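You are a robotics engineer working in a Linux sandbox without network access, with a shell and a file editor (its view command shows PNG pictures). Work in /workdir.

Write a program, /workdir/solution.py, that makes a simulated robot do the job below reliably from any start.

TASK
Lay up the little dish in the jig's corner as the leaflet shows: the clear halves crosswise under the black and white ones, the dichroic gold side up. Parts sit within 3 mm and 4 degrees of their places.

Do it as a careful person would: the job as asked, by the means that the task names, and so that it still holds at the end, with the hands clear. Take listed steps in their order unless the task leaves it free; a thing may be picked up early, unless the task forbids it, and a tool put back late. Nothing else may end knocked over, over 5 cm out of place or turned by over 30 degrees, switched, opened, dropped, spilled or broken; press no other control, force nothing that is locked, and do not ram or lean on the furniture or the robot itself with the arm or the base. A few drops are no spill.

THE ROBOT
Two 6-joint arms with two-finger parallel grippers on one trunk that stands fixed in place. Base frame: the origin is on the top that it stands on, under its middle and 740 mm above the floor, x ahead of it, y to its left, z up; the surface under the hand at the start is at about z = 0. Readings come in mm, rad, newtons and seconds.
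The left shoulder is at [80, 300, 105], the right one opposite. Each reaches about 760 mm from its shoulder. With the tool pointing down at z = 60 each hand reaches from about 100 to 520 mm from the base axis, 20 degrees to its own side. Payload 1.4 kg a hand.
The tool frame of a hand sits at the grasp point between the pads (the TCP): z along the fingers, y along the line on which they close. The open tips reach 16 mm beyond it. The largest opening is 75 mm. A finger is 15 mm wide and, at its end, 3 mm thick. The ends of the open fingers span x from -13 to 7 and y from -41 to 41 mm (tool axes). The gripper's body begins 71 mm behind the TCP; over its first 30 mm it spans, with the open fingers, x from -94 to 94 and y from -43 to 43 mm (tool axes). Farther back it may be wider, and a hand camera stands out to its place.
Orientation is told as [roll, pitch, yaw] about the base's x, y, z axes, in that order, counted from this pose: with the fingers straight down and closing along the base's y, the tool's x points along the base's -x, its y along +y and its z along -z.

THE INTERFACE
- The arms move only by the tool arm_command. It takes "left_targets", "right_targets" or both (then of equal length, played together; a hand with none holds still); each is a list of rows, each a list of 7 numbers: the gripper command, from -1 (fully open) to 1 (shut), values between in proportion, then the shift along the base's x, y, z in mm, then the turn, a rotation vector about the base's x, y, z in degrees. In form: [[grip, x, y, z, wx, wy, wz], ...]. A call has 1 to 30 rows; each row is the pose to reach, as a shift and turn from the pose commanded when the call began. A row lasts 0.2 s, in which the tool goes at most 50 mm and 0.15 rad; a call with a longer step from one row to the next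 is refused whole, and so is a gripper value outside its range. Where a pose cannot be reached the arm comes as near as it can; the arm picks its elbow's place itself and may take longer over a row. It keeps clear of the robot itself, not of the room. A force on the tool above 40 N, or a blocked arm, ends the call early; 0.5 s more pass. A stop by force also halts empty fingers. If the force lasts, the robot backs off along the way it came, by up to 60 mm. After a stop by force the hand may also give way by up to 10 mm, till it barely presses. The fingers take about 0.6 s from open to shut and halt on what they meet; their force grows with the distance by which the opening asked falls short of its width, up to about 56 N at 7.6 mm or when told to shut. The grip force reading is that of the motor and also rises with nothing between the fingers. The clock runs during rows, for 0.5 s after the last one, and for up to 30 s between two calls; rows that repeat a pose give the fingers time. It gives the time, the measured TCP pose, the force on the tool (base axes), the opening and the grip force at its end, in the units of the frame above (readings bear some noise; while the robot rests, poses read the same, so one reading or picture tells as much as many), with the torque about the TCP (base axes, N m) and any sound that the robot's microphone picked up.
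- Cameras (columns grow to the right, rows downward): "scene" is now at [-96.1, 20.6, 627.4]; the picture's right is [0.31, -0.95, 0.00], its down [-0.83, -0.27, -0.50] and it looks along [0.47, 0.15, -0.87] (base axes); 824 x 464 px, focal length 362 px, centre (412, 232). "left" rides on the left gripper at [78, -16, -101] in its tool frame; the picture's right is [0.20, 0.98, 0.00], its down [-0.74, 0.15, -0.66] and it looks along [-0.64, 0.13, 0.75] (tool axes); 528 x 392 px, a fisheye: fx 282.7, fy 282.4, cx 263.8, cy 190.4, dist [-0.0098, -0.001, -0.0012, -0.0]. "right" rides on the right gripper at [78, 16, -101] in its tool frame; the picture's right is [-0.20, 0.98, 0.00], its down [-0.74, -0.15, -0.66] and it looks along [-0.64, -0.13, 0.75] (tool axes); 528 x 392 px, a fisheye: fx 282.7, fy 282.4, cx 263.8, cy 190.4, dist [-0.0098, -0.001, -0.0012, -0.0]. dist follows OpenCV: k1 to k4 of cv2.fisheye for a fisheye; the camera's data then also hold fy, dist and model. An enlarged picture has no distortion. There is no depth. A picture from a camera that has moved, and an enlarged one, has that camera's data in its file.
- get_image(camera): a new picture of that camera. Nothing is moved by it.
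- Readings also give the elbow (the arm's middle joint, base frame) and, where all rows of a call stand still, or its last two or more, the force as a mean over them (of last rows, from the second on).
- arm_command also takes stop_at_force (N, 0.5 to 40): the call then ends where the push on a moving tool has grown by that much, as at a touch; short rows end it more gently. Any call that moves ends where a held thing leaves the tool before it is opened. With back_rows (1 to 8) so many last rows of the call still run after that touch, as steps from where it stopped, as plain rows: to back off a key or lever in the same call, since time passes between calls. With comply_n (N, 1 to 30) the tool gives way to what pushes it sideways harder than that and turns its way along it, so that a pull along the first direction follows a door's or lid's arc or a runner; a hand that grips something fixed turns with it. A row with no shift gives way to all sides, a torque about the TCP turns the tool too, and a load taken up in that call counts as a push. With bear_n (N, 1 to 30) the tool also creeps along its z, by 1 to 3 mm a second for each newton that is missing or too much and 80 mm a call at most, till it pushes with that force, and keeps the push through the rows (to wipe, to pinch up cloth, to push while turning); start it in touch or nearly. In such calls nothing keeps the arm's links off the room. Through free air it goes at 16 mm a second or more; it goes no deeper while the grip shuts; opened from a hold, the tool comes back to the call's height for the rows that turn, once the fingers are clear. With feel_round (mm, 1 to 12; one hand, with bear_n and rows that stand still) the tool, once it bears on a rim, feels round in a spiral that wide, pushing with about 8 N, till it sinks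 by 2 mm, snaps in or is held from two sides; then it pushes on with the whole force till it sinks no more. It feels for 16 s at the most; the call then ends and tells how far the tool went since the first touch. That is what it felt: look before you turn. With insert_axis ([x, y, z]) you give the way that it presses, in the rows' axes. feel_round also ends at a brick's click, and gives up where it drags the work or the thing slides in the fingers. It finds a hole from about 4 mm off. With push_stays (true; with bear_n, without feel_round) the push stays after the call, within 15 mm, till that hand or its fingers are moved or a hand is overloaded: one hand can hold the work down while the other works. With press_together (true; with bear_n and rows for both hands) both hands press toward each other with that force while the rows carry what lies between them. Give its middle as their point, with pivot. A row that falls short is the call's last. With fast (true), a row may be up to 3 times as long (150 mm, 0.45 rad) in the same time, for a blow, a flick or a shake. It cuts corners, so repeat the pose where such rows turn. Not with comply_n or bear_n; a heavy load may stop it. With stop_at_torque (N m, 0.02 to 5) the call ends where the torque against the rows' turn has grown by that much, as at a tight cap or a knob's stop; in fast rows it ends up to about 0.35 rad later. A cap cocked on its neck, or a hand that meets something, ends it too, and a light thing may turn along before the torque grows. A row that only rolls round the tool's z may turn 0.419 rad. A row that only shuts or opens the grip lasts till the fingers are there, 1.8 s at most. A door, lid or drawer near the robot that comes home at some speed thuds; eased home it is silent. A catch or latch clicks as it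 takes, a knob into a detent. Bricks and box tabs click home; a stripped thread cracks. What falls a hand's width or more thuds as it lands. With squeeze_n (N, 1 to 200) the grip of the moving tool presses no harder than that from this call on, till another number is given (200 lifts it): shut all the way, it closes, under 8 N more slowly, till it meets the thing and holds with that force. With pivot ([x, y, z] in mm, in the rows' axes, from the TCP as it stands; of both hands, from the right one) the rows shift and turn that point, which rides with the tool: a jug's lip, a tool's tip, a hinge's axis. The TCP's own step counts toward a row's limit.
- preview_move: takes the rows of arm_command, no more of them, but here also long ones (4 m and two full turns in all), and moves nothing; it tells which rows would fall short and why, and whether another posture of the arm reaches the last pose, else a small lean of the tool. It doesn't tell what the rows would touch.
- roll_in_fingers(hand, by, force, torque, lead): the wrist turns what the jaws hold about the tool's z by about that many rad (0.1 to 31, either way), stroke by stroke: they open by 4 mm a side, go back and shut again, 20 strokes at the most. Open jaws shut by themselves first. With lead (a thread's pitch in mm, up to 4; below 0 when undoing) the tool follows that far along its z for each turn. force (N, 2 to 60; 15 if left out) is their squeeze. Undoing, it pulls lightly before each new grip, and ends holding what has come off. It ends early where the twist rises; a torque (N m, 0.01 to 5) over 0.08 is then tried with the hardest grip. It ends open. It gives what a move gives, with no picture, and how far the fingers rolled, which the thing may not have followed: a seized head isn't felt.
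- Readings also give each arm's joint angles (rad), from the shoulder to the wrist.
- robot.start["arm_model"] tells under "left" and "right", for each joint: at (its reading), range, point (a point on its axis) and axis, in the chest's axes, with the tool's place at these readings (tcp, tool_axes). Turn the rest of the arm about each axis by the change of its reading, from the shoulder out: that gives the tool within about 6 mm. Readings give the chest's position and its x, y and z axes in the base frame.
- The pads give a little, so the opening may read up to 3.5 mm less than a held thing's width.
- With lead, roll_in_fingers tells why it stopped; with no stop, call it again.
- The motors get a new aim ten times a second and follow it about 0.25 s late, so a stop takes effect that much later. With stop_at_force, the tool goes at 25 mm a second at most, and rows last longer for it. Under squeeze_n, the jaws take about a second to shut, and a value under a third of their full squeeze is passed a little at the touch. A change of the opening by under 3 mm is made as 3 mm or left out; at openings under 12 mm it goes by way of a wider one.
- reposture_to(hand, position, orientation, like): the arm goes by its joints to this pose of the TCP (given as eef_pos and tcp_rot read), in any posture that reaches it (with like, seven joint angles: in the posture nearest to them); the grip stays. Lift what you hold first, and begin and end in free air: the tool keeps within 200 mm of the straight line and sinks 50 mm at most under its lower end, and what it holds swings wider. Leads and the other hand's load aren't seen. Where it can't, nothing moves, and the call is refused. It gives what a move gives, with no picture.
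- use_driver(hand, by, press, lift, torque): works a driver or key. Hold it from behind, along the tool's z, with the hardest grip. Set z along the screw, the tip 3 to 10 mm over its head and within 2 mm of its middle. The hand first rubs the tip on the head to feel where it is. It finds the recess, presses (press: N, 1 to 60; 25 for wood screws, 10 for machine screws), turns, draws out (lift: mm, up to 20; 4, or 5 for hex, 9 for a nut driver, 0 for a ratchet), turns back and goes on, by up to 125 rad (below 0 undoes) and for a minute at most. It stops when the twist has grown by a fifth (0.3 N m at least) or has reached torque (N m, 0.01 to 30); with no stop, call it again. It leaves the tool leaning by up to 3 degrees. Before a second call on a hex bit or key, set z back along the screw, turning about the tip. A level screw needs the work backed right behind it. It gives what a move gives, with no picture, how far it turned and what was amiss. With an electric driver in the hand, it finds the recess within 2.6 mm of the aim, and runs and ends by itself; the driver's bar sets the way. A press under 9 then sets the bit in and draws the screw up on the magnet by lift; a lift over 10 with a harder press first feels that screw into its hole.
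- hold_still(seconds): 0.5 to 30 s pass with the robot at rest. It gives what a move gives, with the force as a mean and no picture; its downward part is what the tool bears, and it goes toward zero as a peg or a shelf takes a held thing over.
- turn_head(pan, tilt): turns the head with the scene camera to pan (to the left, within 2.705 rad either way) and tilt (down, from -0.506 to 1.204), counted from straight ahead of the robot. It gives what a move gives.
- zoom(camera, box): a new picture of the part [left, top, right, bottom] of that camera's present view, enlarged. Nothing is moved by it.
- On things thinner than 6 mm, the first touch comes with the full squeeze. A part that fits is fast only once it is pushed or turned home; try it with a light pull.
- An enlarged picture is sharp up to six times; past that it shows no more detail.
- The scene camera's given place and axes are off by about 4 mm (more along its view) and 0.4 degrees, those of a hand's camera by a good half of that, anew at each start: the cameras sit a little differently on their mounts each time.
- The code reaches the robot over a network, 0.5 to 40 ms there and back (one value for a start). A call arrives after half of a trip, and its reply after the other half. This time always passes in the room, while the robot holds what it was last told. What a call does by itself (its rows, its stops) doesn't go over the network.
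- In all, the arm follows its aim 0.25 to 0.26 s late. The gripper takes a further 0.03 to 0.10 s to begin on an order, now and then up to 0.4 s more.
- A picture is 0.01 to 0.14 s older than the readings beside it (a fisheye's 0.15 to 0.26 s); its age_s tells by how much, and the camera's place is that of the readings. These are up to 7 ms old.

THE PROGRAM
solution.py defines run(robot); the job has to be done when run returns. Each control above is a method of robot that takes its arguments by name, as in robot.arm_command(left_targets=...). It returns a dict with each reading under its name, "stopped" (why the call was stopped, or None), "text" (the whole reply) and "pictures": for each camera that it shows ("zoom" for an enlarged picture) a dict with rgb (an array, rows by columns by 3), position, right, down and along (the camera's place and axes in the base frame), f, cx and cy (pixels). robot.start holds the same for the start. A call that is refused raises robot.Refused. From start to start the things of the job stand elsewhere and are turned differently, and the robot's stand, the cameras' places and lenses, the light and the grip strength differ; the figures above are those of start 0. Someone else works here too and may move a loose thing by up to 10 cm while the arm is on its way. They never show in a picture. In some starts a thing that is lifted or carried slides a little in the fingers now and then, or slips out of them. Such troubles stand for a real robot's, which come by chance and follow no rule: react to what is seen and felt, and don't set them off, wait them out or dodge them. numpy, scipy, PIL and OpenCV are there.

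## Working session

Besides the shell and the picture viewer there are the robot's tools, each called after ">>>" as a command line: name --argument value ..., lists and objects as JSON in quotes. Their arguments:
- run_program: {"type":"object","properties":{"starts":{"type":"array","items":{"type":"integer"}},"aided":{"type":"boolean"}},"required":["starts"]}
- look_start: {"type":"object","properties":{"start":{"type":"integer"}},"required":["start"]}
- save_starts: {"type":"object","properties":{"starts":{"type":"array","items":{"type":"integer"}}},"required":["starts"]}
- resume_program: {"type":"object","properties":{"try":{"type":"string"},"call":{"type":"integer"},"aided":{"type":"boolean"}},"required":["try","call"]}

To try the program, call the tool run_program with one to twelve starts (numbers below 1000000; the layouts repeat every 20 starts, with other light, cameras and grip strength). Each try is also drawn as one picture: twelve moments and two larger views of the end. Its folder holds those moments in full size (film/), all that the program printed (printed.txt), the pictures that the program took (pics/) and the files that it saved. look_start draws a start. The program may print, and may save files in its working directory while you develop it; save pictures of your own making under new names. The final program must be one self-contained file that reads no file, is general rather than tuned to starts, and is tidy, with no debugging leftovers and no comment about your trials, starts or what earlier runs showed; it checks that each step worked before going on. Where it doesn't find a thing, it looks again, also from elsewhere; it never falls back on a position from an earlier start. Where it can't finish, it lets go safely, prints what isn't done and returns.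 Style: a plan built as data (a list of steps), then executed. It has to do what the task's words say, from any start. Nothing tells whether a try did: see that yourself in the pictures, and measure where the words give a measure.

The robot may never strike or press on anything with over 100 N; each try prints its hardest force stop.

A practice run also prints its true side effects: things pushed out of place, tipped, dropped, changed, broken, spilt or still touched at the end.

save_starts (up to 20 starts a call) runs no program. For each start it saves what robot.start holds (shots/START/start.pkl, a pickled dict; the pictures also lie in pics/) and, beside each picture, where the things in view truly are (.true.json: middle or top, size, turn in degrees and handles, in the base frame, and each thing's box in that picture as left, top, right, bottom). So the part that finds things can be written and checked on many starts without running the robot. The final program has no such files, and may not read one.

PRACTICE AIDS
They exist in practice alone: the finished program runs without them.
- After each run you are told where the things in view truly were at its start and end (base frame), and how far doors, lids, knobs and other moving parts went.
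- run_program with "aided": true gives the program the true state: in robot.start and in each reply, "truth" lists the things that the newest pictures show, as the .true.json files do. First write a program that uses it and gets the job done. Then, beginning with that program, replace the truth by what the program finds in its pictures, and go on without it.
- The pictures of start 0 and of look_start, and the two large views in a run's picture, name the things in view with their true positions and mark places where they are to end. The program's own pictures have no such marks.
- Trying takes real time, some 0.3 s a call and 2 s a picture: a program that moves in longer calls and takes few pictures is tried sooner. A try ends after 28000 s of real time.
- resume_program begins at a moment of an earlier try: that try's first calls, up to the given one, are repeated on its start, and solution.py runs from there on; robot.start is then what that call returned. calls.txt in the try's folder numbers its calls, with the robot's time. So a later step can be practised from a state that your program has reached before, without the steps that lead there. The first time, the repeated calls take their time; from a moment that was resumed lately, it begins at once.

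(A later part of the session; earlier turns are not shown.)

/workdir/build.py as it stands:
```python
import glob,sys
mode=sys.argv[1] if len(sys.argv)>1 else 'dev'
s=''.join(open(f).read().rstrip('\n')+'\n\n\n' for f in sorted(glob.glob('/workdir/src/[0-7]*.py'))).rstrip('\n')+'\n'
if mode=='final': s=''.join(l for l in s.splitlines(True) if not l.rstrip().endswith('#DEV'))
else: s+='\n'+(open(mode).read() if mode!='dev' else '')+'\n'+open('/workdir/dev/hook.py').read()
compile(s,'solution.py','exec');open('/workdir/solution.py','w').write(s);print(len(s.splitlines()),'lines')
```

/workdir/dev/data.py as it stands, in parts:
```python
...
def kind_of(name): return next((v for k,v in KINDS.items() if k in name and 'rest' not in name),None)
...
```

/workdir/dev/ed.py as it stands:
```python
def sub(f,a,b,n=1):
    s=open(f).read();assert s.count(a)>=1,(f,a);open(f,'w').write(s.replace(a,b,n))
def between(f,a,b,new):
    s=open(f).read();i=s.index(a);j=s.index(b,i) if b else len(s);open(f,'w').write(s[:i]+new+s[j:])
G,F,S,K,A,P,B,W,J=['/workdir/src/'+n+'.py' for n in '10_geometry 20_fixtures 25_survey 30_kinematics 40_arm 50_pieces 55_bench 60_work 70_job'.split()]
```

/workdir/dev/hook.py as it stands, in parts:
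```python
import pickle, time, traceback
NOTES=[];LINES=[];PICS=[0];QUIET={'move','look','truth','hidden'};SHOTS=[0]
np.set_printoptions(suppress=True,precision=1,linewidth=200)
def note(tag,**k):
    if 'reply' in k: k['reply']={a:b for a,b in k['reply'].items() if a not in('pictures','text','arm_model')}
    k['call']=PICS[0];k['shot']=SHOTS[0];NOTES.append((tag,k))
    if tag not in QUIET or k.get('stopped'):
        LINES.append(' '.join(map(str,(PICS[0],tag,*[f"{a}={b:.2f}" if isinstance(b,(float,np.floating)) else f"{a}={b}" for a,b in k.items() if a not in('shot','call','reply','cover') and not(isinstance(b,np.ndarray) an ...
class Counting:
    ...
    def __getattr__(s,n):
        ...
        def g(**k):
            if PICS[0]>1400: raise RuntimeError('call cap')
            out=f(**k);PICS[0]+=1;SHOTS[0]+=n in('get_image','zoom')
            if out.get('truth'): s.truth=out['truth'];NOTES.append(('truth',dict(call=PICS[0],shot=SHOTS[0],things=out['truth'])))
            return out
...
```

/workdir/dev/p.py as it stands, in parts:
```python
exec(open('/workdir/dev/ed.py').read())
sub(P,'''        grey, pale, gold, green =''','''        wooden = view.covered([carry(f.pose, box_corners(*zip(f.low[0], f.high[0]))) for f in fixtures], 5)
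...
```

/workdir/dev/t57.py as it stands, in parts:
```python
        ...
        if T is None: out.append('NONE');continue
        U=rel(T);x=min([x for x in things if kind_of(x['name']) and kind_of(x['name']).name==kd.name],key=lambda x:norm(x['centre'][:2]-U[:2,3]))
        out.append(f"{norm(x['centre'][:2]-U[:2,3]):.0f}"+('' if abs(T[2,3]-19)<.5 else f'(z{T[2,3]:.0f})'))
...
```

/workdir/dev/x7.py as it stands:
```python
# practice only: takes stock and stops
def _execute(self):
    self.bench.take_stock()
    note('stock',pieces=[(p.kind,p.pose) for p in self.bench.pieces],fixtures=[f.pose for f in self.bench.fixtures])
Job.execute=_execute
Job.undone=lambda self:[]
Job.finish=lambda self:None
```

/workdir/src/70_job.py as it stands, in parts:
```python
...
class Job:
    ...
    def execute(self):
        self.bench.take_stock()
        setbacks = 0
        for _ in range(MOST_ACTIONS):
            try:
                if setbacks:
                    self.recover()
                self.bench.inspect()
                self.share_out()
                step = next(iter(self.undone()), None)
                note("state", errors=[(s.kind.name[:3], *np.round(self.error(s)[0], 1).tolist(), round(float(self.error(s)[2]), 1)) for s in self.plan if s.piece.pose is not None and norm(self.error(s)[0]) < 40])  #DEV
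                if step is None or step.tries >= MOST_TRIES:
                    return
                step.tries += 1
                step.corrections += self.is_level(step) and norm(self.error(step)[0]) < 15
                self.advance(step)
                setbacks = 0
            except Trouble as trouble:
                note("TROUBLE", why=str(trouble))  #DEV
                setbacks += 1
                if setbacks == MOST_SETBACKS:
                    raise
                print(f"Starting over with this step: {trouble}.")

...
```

>>> run_program --starts '[210,220,223,227,230,231,233,236,237,239,243,250]' --aided true

```text
start 210: the program crashed; ended at 83 s after 35 calls; force stops 0; side effects: none; picture: runs/025_start210/film.png
truly, at the start (base frame, mm): clear glass half middle [380.0, 537.0, 21.0], turned -93.0 degrees; clear glass half middle [375.0, 447.0, 21.0], turned -93.0 degrees; black glass half middle [371.0, 357.0, 21.0], turned -93.0 degrees; white glass half middle [230.0, 1.0, 21.0], turned -115.0 degrees; broad dichroic bar middle [223.0, -86.0, 21.0], turned -115.0 degrees; slim dichroic bar middle [169.0, -61.0, 21.0], turned -115.0 degrees; dichroic oblong middle [194.0, -150.0, 21.0], turned -115.0 degrees; little dichroic square middle [139.0, -125.0, 21.0], turned -115.0 degrees; turquoise frit pebble middle [170.0, -201.0, 23.0], turned -115.0 degrees; turquoise frit pebble middle [116.0, -176.0, 23.0], turned -115.0 degrees; ribbed sheet rest middle [375.0, 447.0, 10.0], turned -93.0 degrees; lay-up leaflet middle [587.0, 210.0, 133.0], turned -87.0 degrees; sealed aqua frit jar middle [630.0, -220.0, 48.0], turned -102.0 degrees; sealed ivory frit jar middle [660.0, -320.0, 48.0], turned -82.0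 degrees; ribbed offcut rest middle [188.0, -90.0, 10.0], turned -115.0 degrees
truly, at the end (base frame, mm): clear glass half middle [380.0, 537.0, 21.0], turned -93.0 degrees; clear glass half middle [375.0, 447.0, 21.0], turned -93.0 degrees; black glass half middle [371.0, 357.0, 21.0], turned -93.0 degrees; white glass half middle [230.0, 1.0, 21.0], turned -115.0 degrees; broad dichroic bar middle [223.0, -86.0, 21.0], turned -115.0 degrees; slim dichroic bar middle [169.0, -61.0, 21.0], turned -115.0 degrees; dichroic oblong middle [194.0, -150.0, 21.0], turned -115.0 degrees; little dichroic square middle [139.0, -125.0, 21.0], turned -115.0 degrees; turquoise frit pebble middle [170.0, -201.0, 23.0], turned -115.0 degrees; turquoise frit pebble middle [116.0, -176.0, 23.0], turned -115.0 degrees; ribbed offcut rest middle [188.0, -90.0, 10.0], turned -115.0 degrees; ribbed sheet rest middle [375.0, 447.0, 10.0], turned -93.0 degrees; lay-up leaflet middle [587.0, 210.0, 133.0], turned -87.0 degrees
The dish is laid up.
Traceback (most recent call last):
  File "solution.py", line 1914, in run
    pickle.dump(NOTES,open('notes.pkl','wb'))
    ~~~~~~~~~~~^^^^^^^^^^^^^^^^^^^^^^^^^^^^^^
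_pickle.PicklingError: Can't pickle <class '<run_path>.Kind'>: import of module '<run_path>' failed

start 220: the program crashed; ended at 78 s after 35 calls; force stops 0; side effects: none; picture: runs/025_start220/film.png
truly, at the start (base frame, mm): clear glass half middle [341.0, 563.0, 21.0], turned -87.0 degrees; clear glass half middle [345.0, 473.0, 21.0], turned -87.0 degrees; black glass half middle [349.0, 383.0, 21.0], turned -87.0 degrees; white glass half middle [175.0, 15.0, 21.0], turned -62.0 degrees; broad dichroic bar middle [240.0, -43.0, 21.0], turned -62.0 degrees; slim dichroic bar middle [187.0, -71.0, 21.0], turned -62.0 degrees; dichroic oblong middle [273.0, -105.0, 21.0], turned -62.0 degrees; little dichroic square middle [220.0, -133.0, 21.0], turned -62.0 degrees; turquoise frit pebble middle [299.0, -155.0, 23.0], turned -62.0 degrees; turquoise frit pebble middle [246.0, -183.0, 23.0], turned -62.0 degrees; ribbed sheet rest middle [345.0, 473.0, 10.0], turned -87.0 degrees; sealed aqua frit jar middle [630.0, -220.0, 48.0], turned -102.0 degrees; lay-up leaflet middle [626.0, 140.0, 133.0], turned -79.0 degrees; sealed ivory frit jar middle [660.0, -320.0, 48.0], turned -82.0 degrees; ribbed offcut rest middle [222.0, -73.0, 10.0], turned -62.0 degrees
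truly, at the end (base frame, mm): clear glass half middle [341.0, 563.0, 21.0], turned -87.0 degrees; clear glass half middle [345.0, 473.0, 21.0], turned -87.0 degrees; black glass half middle [349.0, 383.0, 21.0], turned -87.0 degrees; white glass half middle [175.0, 15.0, 21.0], turned -62.0 degrees; broad dichroic bar middle [240.0, -43.0, 21.0], turned -62.0 degrees; slim dichroic bar middle [187.0, -71.0, 21.0], turned -62.0 degrees; dichroic oblong middle [273.0, -105.0, 21.0], turned -62.0 degrees; little dichroic square middle [220.0, -133.0, 21.0], turned -62.0 degrees; turquoise frit pebble middle [299.0, -155.0, 23.0], turned -62.0 degrees; turquoise frit pebble middle [246.0, -183.0, 23.0], turned -62.0 degrees; ribbed offcut rest middle [222.0, -73.0, 10.0], turned -62.0 degrees; ribbed sheet rest middle [345.0, 473.0, 10.0], turned -87.0 degrees; lay-up leaflet middle [626.0, 140.0, 133.0], turned -79.0 degrees
The dish is laid up.
Traceback (most recent call last):
  File "solution.py", line 1914, in run
    pickle.dump(NOTES,open('notes.pkl','wb'))
    ~~~~~~~~~~~^^^^^^^^^^^^^^^^^^^^^^^^^^^^^^
_pickle.PicklingError: Can't pickle <class '<run_path>.Kind'>: import of module '<run_path>' failed

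start 223: the program crashed; ended at 84 s after 34 calls; force stops 0; side effects: none; picture: runs/025_start223/film.png
truly, at the start (base frame, mm): clear glass half middle [299.0, 592.0, 21.0], turned -78.0 degrees; clear glass half middle [318.0, 505.0, 21.0], turned -78.0 degrees; black glass half middle [338.0, 417.0, 21.0], turned -78.0 degrees; white glass half middle [176.0, 61.0, 21.0], turned -64.0 degrees; broad dichroic bar middle [239.0, 0.0, 21.0], turned -64.0 degrees; slim dichroic bar middle [185.0, -26.0, 21.0], turned -64.0 degrees; dichroic oblong middle [269.0, -63.0, 21.0], turned -64.0 degrees; little dichroic square middle [215.0, -89.0, 21.0], turned -64.0 degrees; turquoise frit pebble middle [293.0, -114.0, 23.0], turned -64.0 degrees; turquoise frit pebble middle [239.0, -140.0, 23.0], turned -64.0 degrees; lay-up leaflet middle [590.0, 283.0, 133.0], turned -80.0 degrees; ribbed sheet rest middle [318.0, 505.0, 10.0], turned -78.0 degrees; sealed aqua frit jar middle [630.0, -220.0, 48.0], turned -102.0 degrees; sealed ivory frit jar middle [660.0, -320.0, 48.0], turned -82.0 degrees; ribbed offcut rest middle [220.0, -29.0, 10.0], turned -64.0 degrees
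truly, at the end (base frame, mm): clear glass half middle [299.0, 592.0, 21.0], turned -78.0 degrees; clear glass half middle [318.0, 505.0, 21.0], turned -78.0 degrees; white glass half middle [176.0, 61.0, 21.0], turned -64.0 degrees; broad dichroic bar middle [239.0, 0.0, 21.0], turned -64.0 degrees; slim dichroic bar middle [185.0, -26.0, 21.0], turned -64.0 degrees; dichroic oblong middle [269.0, -63.0, 21.0], turned -64.0 degrees; little dichroic square middle [215.0, -89.0, 21.0], turned -64.0 degrees; turquoise frit pebble middle [293.0, -114.0, 23.0], turned -64.0 degrees; turquoise frit pebble middle [239.0, -140.0, 23.0], turned -64.0 degrees; ribbed offcut rest middle [220.0, -29.0, 10.0], turned -64.0 degrees; sealed aqua frit jar middle [630.0, -220.0, 48.0], turned -102.0 degrees; sealed ivory frit jar middle [660.0, -320.0, 48.0], turned -82.0 degrees; lay-up leaflet middle [590.0, 283.0, 133.0], turned -80.0 degrees
The dish is laid up.
Traceback (most recent call last):
  File "solution.py", line 1914, in run
    pickle.dump(NOTES,open('notes.pkl','wb'))
    ~~~~~~~~~~~^^^^^^^^^^^^^^^^^^^^^^^^^^^^^^
_pickle.PicklingError: Can't pickle <class '<run_path>.Kind'>: import of module '<run_path>' failed

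start 227: the program crashed; ended at 78 s after 34 calls; force stops 0; side effects: none; picture: runs/025_start227/film.png
truly, at the start (base frame, mm): clear glass half middle [227.0, 8.0, 21.0], turned -118.0 degrees; clear glass half middle [186.0, -72.0, 21.0], turned -118.0 degrees; black glass half middle [144.0, -151.0, 21.0], turned -118.0 degrees; white glass half middle [324.0, -437.0, 21.0], turned -109.0 degrees; broad dichroic bar middle [326.0, -525.0, 21.0], turned -109.0 degrees; slim dichroic bar middle [269.0, -505.0, 21.0], turned -109.0 degrees; dichroic oblong middle [303.0, -591.0, 21.0], turned -109.0 degrees; little dichroic square middle [246.0, -571.0, 21.0], turned -109.0 degrees; turquoise frit pebble middle [285.0, -644.0, 23.0], turned -109.0 degrees; turquoise frit pebble middle [228.0, -624.0, 23.0], turned -109.0 degrees; ribbed offcut rest middle [291.0, -532.0, 10.0], turned -109.0 degrees; ribbed sheet rest middle [186.0, -72.0, 10.0], turned -118.0 degrees
truly, at the end (base frame, mm): clear glass half middle [227.0, 8.0, 21.0], turned -118.0 degrees; clear glass half middle [186.0, -72.0, 21.0], turned -118.0 degrees; black glass half middle [144.0, -151.0, 21.0], turned -118.0 degrees; white glass half middle [324.0, -437.0, 21.0], turned -109.0 degrees; broad dichroic bar middle [326.0, -525.0, 21.0], turned -109.0 degrees; slim dichroic bar middle [269.0, -505.0, 21.0], turned -109.0 degrees; dichroic oblong middle [303.0, -591.0, 21.0], turned -109.0 degrees; little dichroic square middle [246.0, -571.0, 21.0], turned -109.0 degrees; turquoise frit pebble middle [285.0, -644.0, 23.0], turned -109.0 degrees; turquoise frit pebble middle [228.0, -624.0, 23.0], turned -109.0 degrees; ribbed offcut rest middle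 [291.0, -532.0, 10.0], turned -109.0 degrees; sealed aqua frit jar middle [630.0, -620.0, 48.0], turned -102.0 degrees; lay-up leaflet middle [594.0, -148.0, 133.0], turned -100.0 degrees; ribbed sheet rest middle [186.0, -72.0, 10.0], turned -118.0 degrees; sealed ivory frit jar middle [660.0, -720.0, 48.0], turned -82.0 degrees
The dish is laid up.
Traceback (most recent call last):
  File "solution.py", line 1914, in run
    pickle.dump(NOTES,open('notes.pkl','wb'))
    ~~~~~~~~~~~^^^^^^^^^^^^^^^^^^^^^^^^^^^^^^
_pickle.PicklingError: Can't pickle <class '<run_path>.Kind'>: import of module '<run_path>' failed

start 230: the program crashed; ended at 50 s after 24 calls; force stops 0; side effects: none; picture: runs/025_start230/film.png
truly, at the start (base frame, mm): clear glass half middle [380.0, 537.0, 21.0], turned -93.0 degrees; clear glass half middle [375.0, 447.0, 21.0], turned -93.0 degrees; black glass half middle [371.0, 357.0, 21.0], turned -93.0 degrees; white glass half middle [230.0, 1.0, 21.0], turned -115.0 degrees; broad dichroic bar middle [223.0, -86.0, 21.0], turned -115.0 degrees; slim dichroic bar middle [169.0, -61.0, 21.0], turned -115.0 degrees; dichroic oblong middle [194.0, -150.0, 21.0], turned -115.0 degrees; little dichroic square middle [139.0, -125.0, 21.0], turned -115.0 degrees; turquoise frit pebble middle [170.0, -201.0, 23.0], turned -115.0 degrees; turquoise frit pebble middle [116.0, -176.0, 23.0], turned -115.0 degrees; ribbed sheet rest middle [375.0, 447.0, 10.0], turned -93.0 degrees; lay-up leaflet middle [587.0, 210.0, 133.0], turned -87.0 degrees; sealed aqua frit jar middle [630.0, -220.0, 48.0], turned -102.0 degrees; sealed ivory frit jar middle [660.0, -320.0, 48.0], turned -82.0 degrees; ribbed offcut rest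 middle [188.0, -90.0, 10.0], turned -115.0 degrees
truly, at the end (base frame, mm): clear glass half middle [380.0, 537.0, 21.0], turned -93.0 degrees; clear glass half middle [375.0, 447.0, 21.0], turned -93.0 degrees; black glass half middle [371.0, 357.0, 21.0], turned -93.0 degrees; white glass half middle [230.0, 1.0, 21.0], turned -115.0 degrees; broad dichroic bar middle [223.0, -86.0, 21.0], turned -115.0 degrees; slim dichroic bar middle [169.0, -61.0, 21.0], turned -115.0 degrees; dichroic oblong middle [194.0, -150.0, 21.0], turned -115.0 degrees; little dichroic square middle [139.0, -125.0, 21.0], turned -115.0 degrees; turquoise frit pebble middle [170.0, -201.0, 23.0], turned -115.0 degrees; turquoise frit pebble middle [116.0, -176.0, 23.0], turned -115.0 degrees; ribbed sheet rest middle [375.0, 447.0, 10.0], turned -93.0 degrees; ribbed offcut rest middle [188.0, -90.0, 10.0], turned -115.0 degrees; lay-up leaflet middle [587.0, 210.0, 133.0], turned -87.0 degrees; sealed aqua frit jar middle [630.0, -220.0, 48.0], turned -102.0 degrees; sealed ivory frit jar middle [660.0, -320.0, 48.0], turned -82.0 degrees
The dish is laid up.
Traceback (most recent call last):
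  File "solution.py", line 1914, in run
    pickle.dump(NOTES,open('notes.pkl','wb'))
    ~~~~~~~~~~~^^^^^^^^^^^^^^^^^^^^^^^^^^^^^^
_pickle.PicklingError: Can't pickle <class '<run_path>.Kind'>: import of module '<run_path>' failed

start 231: the program crashed; ended at 81 s after 33 calls; force stops 0; side effects: none; picture: runs/025_start231/film.png
truly, at the start (base frame, mm): clear glass half middle [243.0, 546.0, 21.0], turned -93.0 degrees; clear glass half middle [239.0, 456.0, 21.0], turned -93.0 degrees; black glass half middle [235.0, 366.0, 21.0], turned -93.0 degrees; white glass half middle [280.0, 21.0, 21.0], turned -92.0 degrees; broad dichroic bar middle [307.0, -62.0, 21.0], turned -92.0 degrees; slim dichroic bar middle [247.0, -60.0, 21.0], turned -92.0 degrees; dichroic oblong middle [305.0, -132.0, 21.0], turned -92.0 degrees; little dichroic square middle [245.0, -130.0, 21.0], turned -92.0 degrees; turquoise frit pebble middle [303.0, -188.0, 23.0], turned -92.0 degrees; turquoise frit pebble middle [243.0, -186.0, 23.0], turned -92.0 degrees; lay-up leaflet middle [598.0, 165.0, 133.0], turned -88.0 degrees; ribbed sheet rest middle [239.0, 456.0, 10.0], turned -93.0 degrees; sealed aqua frit jar middle [630.0, -220.0, 48.0], turned -102.0 degrees; sealed ivory frit jar middle [660.0, -320.0, 48.0], turned -82.0 degrees; ribbed offcut rest middle [277.0, -79.0, 10.0], turned -92.0 degrees
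truly, at the end (base frame, mm): clear glass half middle [243.0, 546.0, 21.0], turned -93.0 degrees; clear glass half middle [239.0, 456.0, 21.0], turned -93.0 degrees; black glass half middle [235.0, 366.0, 21.0], turned -93.0 degrees; white glass half middle [280.0, 21.0, 21.0], turned -92.0 degrees; broad dichroic bar middle [307.0, -62.0, 21.0], turned -92.0 degrees; slim dichroic bar middle [247.0, -60.0, 21.0], turned -92.0 degrees; dichroic oblong middle [305.0, -132.0, 21.0], turned -92.0 degrees; little dichroic square middle [245.0, -130.0, 21.0], turned -92.0 degrees; turquoise frit pebble middle [303.0, -188.0, 23.0], turned -92.0 degrees; turquoise frit pebble middle [243.0, -186.0, 23.0], turned -92.0 degrees; ribbed offcut rest middle [277.0, -79.0, 10.0], turned -92.0 degrees; ribbed sheet rest middle [239.0, 456.0, 10.0], turned -93.0 degrees; lay-up leaflet middle [598.0, 165.0, 133.0], turned -88.0 degrees; sealed aqua frit jar middle [630.0, -220.0, 48.0], turned -102.0 degrees
The dish is laid up.
Traceback (most recent call last):
  File "solution.py", line 1914, in run
    pickle.dump(NOTES,open('notes.pkl','wb'))
    ~~~~~~~~~~~^^^^^^^^^^^^^^^^^^^^^^^^^^^^^^
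_pickle.PicklingError: Can't pickle <class '<run_path>.Kind'>: import of module '<run_path>' failed

start 233: the program crashed; ended at 82 s after 33 calls; force stops 0; side effects: none; picture: runs/025_start233/film.png
truly, at the start (base frame, mm): clear glass half middle [223.0, 87.0, 21.0], turned -103.0 degrees; clear glass half middle [202.0, 0.0, 21.0], turned -103.0 degrees; black glass half middle [181.0, -88.0, 21.0], turned -103.0 degrees; white glass half middle [303.0, -376.0, 21.0], turned -80.0 degrees; broad dichroic bar middle [347.0, -452.0, 21.0], turned -80.0 degrees; slim dichroic bar middle [288.0, -462.0, 21.0], turned -80.0 degrees; dichroic oblong middle [359.0, -521.0, 21.0], turned -80.0 degrees; little dichroic square middle [300.0, -531.0, 21.0], turned -80.0 degrees; turquoise frit pebble middle [369.0, -576.0, 23.0], turned -80.0 degrees; turquoise frit pebble middle [310.0, -586.0, 23.0], turned -80.0 degrees; ribbed offcut rest middle [320.0, -475.0, 10.0], turned -80.0 degrees; ribbed sheet rest middle [202.0, 0.0, 10.0], turned -103.0 degrees; sealed aqua frit jar middle [630.0, -620.0, 48.0], turned -102.0 degrees
truly, at the end (base frame, mm): clear glass half middle [223.0, 87.0, 21.0], turned -103.0 degrees; clear glass half middle [202.0, 0.0, 21.0], turned -103.0 degrees; black glass half middle [181.0, -88.0, 21.0], turned -103.0 degrees; white glass half middle [303.0, -376.0, 21.0], turned -80.0 degrees; broad dichroic bar middle [347.0, -452.0, 21.0], turned -80.0 degrees; slim dichroic bar middle [288.0, -462.0, 21.0], turned -80.0 degrees; little dichroic square middle [300.0, -531.0, 21.0], turned -80.0 degrees; turquoise frit pebble middle [310.0, -586.0, 23.0], turned -80.0 degrees; ribbed sheet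 rest middle [202.0, 0.0, 10.0], turned -103.0 degrees; ribbed offcut rest middle [320.0, -475.0, 10.0], turned -80.0 degrees; lay-up leaflet middle [573.0, -312.0, 133.0], turned -100.0 degrees
The dish is laid up.
Traceback (most recent call last):
  File "solution.py", line 1914, in run
    pickle.dump(NOTES,open('notes.pkl','wb'))
    ~~~~~~~~~~~^^^^^^^^^^^^^^^^^^^^^^^^^^^^^^
_pickle.PicklingError: Can't pickle <class '<run_path>.Kind'>: import of module '<run_path>' failed

start 236: the program crashed; ended at 56 s after 26 calls; force stops 0; side effects: none; picture: runs/025_start236/film.png
truly, at the start (base frame, mm): clear glass half middle [206.0, 100.0, 21.0], turned -103.0 degrees; clear glass half middle [186.0, 12.0, 21.0], turned -103.0 degrees; black glass half middle [166.0, -76.0, 21.0], turned -103.0 degrees; white glass half middle [284.0, -408.0, 21.0], turned -81.0 degrees; broad dichroic bar middle [327.0, -484.0, 21.0], turned -81.0 degrees; slim dichroic bar middle [268.0, -494.0, 21.0], turned -81.0 degrees; dichroic oblong middle [339.0, -553.0, 21.0], turned -81.0 degrees; turquoise frit pebble middle [348.0, -608.0, 23.0], turned -81.0 degrees; turquoise frit pebble middle [288.0, -618.0, 23.0], turned -81.0 degrees; ribbed offcut rest middle [301.0, -507.0, 10.0], turned -81.0 degrees; ribbed sheet rest middle [186.0, 12.0, 10.0], turned -103.0 degrees; sealed aqua frit jar middle [630.0, -620.0, 48.0], turned -102.0 degrees
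truly, at the end (base frame, mm): clear glass half middle [206.0, 100.0, 21.0], turned -103.0 degrees; clear glass half middle [186.0, 12.0, 21.0], turned -103.0 degrees; black glass half middle [166.0, -76.0, 21.0], turned -103.0 degrees; white glass half middle [284.0, -408.0, 21.0], turned -81.0 degrees; broad dichroic bar middle [327.0, -484.0, 21.0], turned -81.0 degrees; slim dichroic bar middle [268.0, -494.0, 21.0], turned -81.0 degrees; dichroic oblong middle [339.0, -553.0, 21.0], turned -81.0 degrees; little dichroic square middle [279.0, -563.0, 21.0], turned -81.0 degrees; turquoise frit pebble middle [288.0, -618.0, 23.0], turned -81.0 degrees; ribbed offcut rest middle [301.0, -507.0, 10.0], turned -81.0 degrees; lay-up leaflet middle [548.0, -334.0, 133.0], turned -106.0 degrees; ribbed sheet rest middle [186.0, 12.0, 10.0], turned -103.0 degrees; sealed aqua frit jar middle [630.0, -620.0, 48.0], turned -102.0 degrees
The dish is laid up.
Traceback (most recent call last):
  File "solution.py", line 1914, in run
    pickle.dump(NOTES,open('notes.pkl','wb'))
    ~~~~~~~~~~~^^^^^^^^^^^^^^^^^^^^^^^^^^^^^^
_pickle.PicklingError: Can't pickle <class '<run_path>.Kind'>: import of module '<run_path>' failed

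start 237: the program crashed; ended at 76 s after 34 calls; force stops 0; side effects: none; picture: runs/025_start237/film.png
truly, at the start (base frame, mm): clear glass half middle [347.0, 519.0, 21.0], turned -74.0 degrees; clear glass half middle [372.0, 432.0, 21.0], turned -74.0 degrees; black glass half middle [398.0, 346.0, 21.0], turned -74.0 degrees; white glass half middle [259.0, -43.0, 21.0], turned -99.0 degrees; broad dichroic bar middle [276.0, -128.0, 21.0], turned -99.0 degrees; slim dichroic bar middle [217.0, -119.0, 21.0], turned -99.0 degrees; dichroic oblong middle [266.0, -197.0, 21.0], turned -99.0 degrees; little dichroic square middle [206.0, -188.0, 21.0], turned -99.0 degrees; turquoise frit pebble middle [257.0, -253.0, 23.0], turned -99.0 degrees; turquoise frit pebble middle [198.0, -244.0, 23.0], turned -99.0 degrees; ribbed sheet rest middle [372.0, 432.0, 10.0], turned -74.0 degrees; sealed aqua frit jar middle [630.0, -270.0, 48.0], turned -102.0 degrees; ribbed offcut rest middle [244.0, -141.0, 10.0], turned -99.0 degrees; lay-up leaflet middle [627.0, 180.0, 133.0], turned -83.0 degrees; sealed ivory frit jar middle [660.0, -370.0, 48.0], turned -82.0 degrees
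truly, at the end (base frame, mm): clear glass half middle [347.0, 519.0, 21.0], turned -74.0 degrees; clear glass half middle [372.0, 432.0, 21.0], turned -74.0 degrees; black glass half middle [398.0, 346.0, 21.0], turned -74.0 degrees; white glass half middle [259.0, -43.0, 21.0], turned -99.0 degrees; broad dichroic bar middle [276.0, -128.0, 21.0], turned -99.0 degrees; slim dichroic bar middle [217.0, -119.0, 21.0], turned -99.0 degrees; dichroic oblong middle [266.0, -197.0, 21.0], turned -99.0 degrees; little dichroic square middle [206.0, -188.0, 21.0], turned -99.0 degrees; turquoise frit pebble middle [257.0, -253.0, 23.0], turned -99.0 degrees; turquoise frit pebble middle [198.0, -244.0, 23.0], turned -99.0 degrees; ribbed offcut rest middle [244.0, -141.0, 10.0], turned -99.0 degrees; ribbed sheet rest middle [372.0, 432.0, 10.0], turned -74.0 degrees; sealed aqua frit jar middle [630.0, -270.0, 48.0], turned -102.0 degrees; lay-up leaflet middle [627.0, 180.0, 133.0], turned -83.0 degrees
The dish is laid up.
Traceback (most recent call last):
  File "solution.py", line 1914, in run
    pickle.dump(NOTES,open('notes.pkl','wb'))
    ~~~~~~~~~~~^^^^^^^^^^^^^^^^^^^^^^^^^^^^^^
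_pickle.PicklingError: Can't pickle <class '<run_path>.Kind'>: import of module '<run_path>' failed

start 239: the program crashed; ended at 75 s after 33 calls; force stops 0; side effects: none; picture: runs/025_start239/film.png
truly, at the start (base frame, mm): clear glass half middle [309.0, 497.0, 21.0], turned -108.0 degrees; clear glass half middle [281.0, 411.0, 21.0], turned -108.0 degrees; black glass half middle [252.0, 326.0, 21.0], turned -108.0 degrees; white glass half middle [176.0, -10.0, 21.0], turned -78.0 degrees; broad dichroic bar middle [222.0, -84.0, 21.0], turned -78.0 degrees; slim dichroic bar middle [164.0, -97.0, 21.0], turned -78.0 degrees; dichroic oblong middle [237.0, -153.0, 21.0], turned -78.0 degrees; little dichroic square middle [178.0, -165.0, 21.0], turned -78.0 degrees; turquoise frit pebble middle [249.0, -208.0, 23.0], turned -78.0 degrees; turquoise frit pebble middle [190.0, -220.0, 23.0], turned -78.0 degrees; ribbed sheet rest middle [281.0, 411.0, 10.0], turned -108.0 degrees; sealed aqua frit jar middle [630.0, -270.0, 48.0], turned -102.0 degrees; lay-up leaflet middle [558.0, 99.0, 133.0], turned -86.0 degrees; sealed ivory frit jar middle [660.0, -370.0, 48.0], turned -82.0 degrees; ribbed offcut rest middle [197.0, -108.0, 10.0], turned -78.0 degrees
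truly, at the end (base frame, mm): clear glass half middle [309.0, 497.0, 21.0], turned -108.0 degrees; clear glass half middle [281.0, 411.0, 21.0], turned -108.0 degrees; black glass half middle [252.0, 326.0, 21.0], turned -108.0 degrees; white glass half middle [176.0, -10.0, 21.0], turned -78.0 degrees; broad dichroic bar middle [222.0, -84.0, 21.0], turned -78.0 degrees; slim dichroic bar middle [164.0, -97.0, 21.0], turned -78.0 degrees; dichroic oblong middle [237.0, -153.0, 21.0], turned -78.0 degrees; little dichroic square middle [178.0, -165.0, 21.0], turned -78.0 degrees; turquoise frit pebble middle [249.0, -208.0, 23.0], turned -78.0 degrees; turquoise frit pebble middle [190.0, -220.0, 23.0], turned -78.0 degrees; ribbed offcut rest middle [197.0, -108.0, 10.0], turned -78.0 degrees; ribbed sheet rest middle [281.0, 411.0, 10.0], turned -108.0 degrees; lay-up leaflet middle [558.0, 99.0, 133.0], turned -86.0 degrees
The dish is laid up.
Traceback (most recent call last):
  File "solution.py", line 1914, in run
    pickle.dump(NOTES,open('notes.pkl','wb'))
    ~~~~~~~~~~~^^^^^^^^^^^^^^^^^^^^^^^^^^^^^^
_pickle.PicklingError: Can't pickle <class '<run_path>.Kind'>: import of module '<run_path>' failed

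start 243: the program crashed; ended at 88 s after 34 calls; force stops 0; side effects: none; picture: runs/025_start243/film.png
truly, at the start (base frame, mm): clear glass half middle [299.0, 592.0, 21.0], turned -78.0 degrees; clear glass half middle [318.0, 505.0, 21.0], turned -78.0 degrees; black glass half middle [338.0, 417.0, 21.0], turned -78.0 degrees; white glass half middle [176.0, 61.0, 21.0], turned -64.0 degrees; broad dichroic bar middle [239.0, 0.0, 21.0], turned -64.0 degrees; slim dichroic bar middle [185.0, -26.0, 21.0], turned -64.0 degrees; dichroic oblong middle [269.0, -63.0, 21.0], turned -64.0 degrees; little dichroic square middle [215.0, -89.0, 21.0], turned -64.0 degrees; turquoise frit pebble middle [293.0, -114.0, 23.0], turned -64.0 degrees; turquoise frit pebble middle [239.0, -140.0, 23.0], turned -64.0 degrees; lay-up leaflet middle [590.0, 283.0, 133.0], turned -80.0 degrees; ribbed sheet rest middle [318.0, 505.0, 10.0], turned -78.0 degrees; sealed aqua frit jar middle [630.0, -220.0, 48.0], turned -102.0 degrees; sealed ivory frit jar middle [660.0, -320.0, 48.0], turned -82.0 degrees; ribbed offcut rest middle [220.0, -29.0, 10.0], turned -64.0 degrees
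truly, at the end (base frame, mm): clear glass half middle [299.0, 592.0, 21.0], turned -78.0 degrees; clear glass half middle [318.0, 505.0, 21.0], turned -78.0 degrees; white glass half middle [176.0, 61.0, 21.0], turned -64.0 degrees; broad dichroic bar middle [239.0, 0.0, 21.0], turned -64.0 degrees; slim dichroic bar middle [185.0, -26.0, 21.0], turned -64.0 degrees; dichroic oblong middle [269.0, -63.0, 21.0], turned -64.0 degrees; little dichroic square middle [215.0, -89.0, 21.0], turned -64.0 degrees; turquoise frit pebble middle [293.0, -114.0, 23.0], turned -64.0 degrees; turquoise frit pebble middle [239.0, -140.0, 23.0], turned -64.0 degrees; ribbed offcut rest middle [220.0, -29.0, 10.0], turned -64.0 degrees; sealed aqua frit jar middle [630.0, -220.0, 48.0], turned -102.0 degrees; sealed ivory frit jar middle [660.0, -320.0, 48.0], turned -82.0 degrees
The dish is laid up.
Traceback (most recent call last):
  File "solution.py", line 1914, in run
    pickle.dump(NOTES,open('notes.pkl','wb'))
    ~~~~~~~~~~~^^^^^^^^^^^^^^^^^^^^^^^^^^^^^^
_pickle.PicklingError: Can't pickle <class '<run_path>.Kind'>: import of module '<run_path>' failed

start 250: the program crashed; ended at 52 s after 24 calls; force stops 0; side effects: none; picture: runs/025_start250/film.png
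truly, at the start (base frame, mm): clear glass half middle [380.0, 537.0, 21.0], turned -93.0 degrees; clear glass half middle [375.0, 447.0, 21.0], turned -93.0 degrees; black glass half middle [371.0, 357.0, 21.0], turned -93.0 degrees; white glass half middle [230.0, 1.0, 21.0], turned -115.0 degrees; broad dichroic bar middle [223.0, -86.0, 21.0], turned -115.0 degrees; slim dichroic bar middle [169.0, -61.0, 21.0], turned -115.0 degrees; dichroic oblong middle [194.0, -150.0, 21.0], turned -115.0 degrees; little dichroic square middle [139.0, -125.0, 21.0], turned -115.0 degrees; turquoise frit pebble middle [170.0, -201.0, 23.0], turned -115.0 degrees; turquoise frit pebble middle [116.0, -176.0, 23.0], turned -115.0 degrees; ribbed sheet rest middle [375.0, 447.0, 10.0], turned -93.0 degrees; lay-up leaflet middle [587.0, 210.0, 133.0], turned -87.0 degrees; sealed aqua frit jar middle [630.0, -220.0, 48.0], turned -102.0 degrees; sealed ivory frit jar middle [660.0, -320.0, 48.0], turned -82.0 degrees; ribbed offcut rest middle [188.0, -90.0, 10.0], turned -115.0 degrees
truly, at the end (base frame, mm): clear glass half middle [380.0, 537.0, 21.0], turned -93.0 degrees; clear glass half middle [375.0, 447.0, 21.0], turned -93.0 degrees; black glass half middle [371.0, 357.0, 21.0], turned -93.0 degrees; white glass half middle [230.0, 1.0, 21.0], turned -115.0 degrees; broad dichroic bar middle [223.0, -86.0, 21.0], turned -115.0 degrees; slim dichroic bar middle [169.0, -61.0, 21.0], turned -115.0 degrees; dichroic oblong middle [194.0, -150.0, 21.0], turned -115.0 degrees; little dichroic square middle [139.0, -125.0, 21.0], turned -115.0 degrees; turquoise frit pebble middle [170.0, -201.0, 23.0], turned -115.0 degrees; turquoise frit pebble middle [116.0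, -176.0, 23.0], turned -115.0 degrees; ribbed sheet rest middle [375.0, 447.0, 10.0], turned -93.0 degrees; ribbed offcut rest middle [188.0, -90.0, 10.0], turned -115.0 degrees; lay-up leaflet middle [587.0, 210.0, 133.0], turned -87.0 degrees; sealed aqua frit jar middle [630.0, -220.0, 48.0], turned -102.0 degrees; sealed ivory frit jar middle [660.0, -320.0, 48.0], turned -82.0 degrees
The dish is laid up.
Traceback (most recent call last):
  File "solution.py", line 1914, in run
    pickle.dump(NOTES,open('notes.pkl','wb'))
    ~~~~~~~~~~~^^^^^^^^^^^^^^^^^^^^^^^^^^^^^^
_pickle.PicklingError: Can't pickle <class '<run_path>.Kind'>: import of module '<run_path>' failed
```

```bash
cd /workdir && python3 dev/t57.py 025
```

```text
Traceback (most recent call last):
  File "/workdir/dev/t57.py", line 4, in <module>
    run=d.split('/')[-2];N=notes(run);k=[k for t,k in N if t=='stock']
                           ~~~~~^^^^^
  File "<string>", line 4, in notes
EOFError: Ran out of input
```

```bash
cd /workdir && rm -rf runs/025_* && cat > /tmp/e.py <<'E'
exec(open('/workdir/dev/ed.py').read())
sub(J,'''        setbacks = 0
        for _''','''        note("stock", pieces=[(p.kind.name, p.pose) for p in self.bench.pieces], fixtures=[f.pose for f in self.bench.fixtures])  #DEV
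        setbacks = 0
        for _''')
sub('/workdir/dev/t57.py',"kind_of(x['name']).name==kd.name","kind_of(x['name']).name==kd")
sub('/workdir/dev/hook.py',"QUIET={'move',","QUIET={'stock','move',")
sub('/workdir/dev/hook.py',"PICS[0]>1400","PICS[0]>1100")
E
python3 /tmp/e.py; python3 build.py; rm dev/x7.py
```

```text
1909 lines
```

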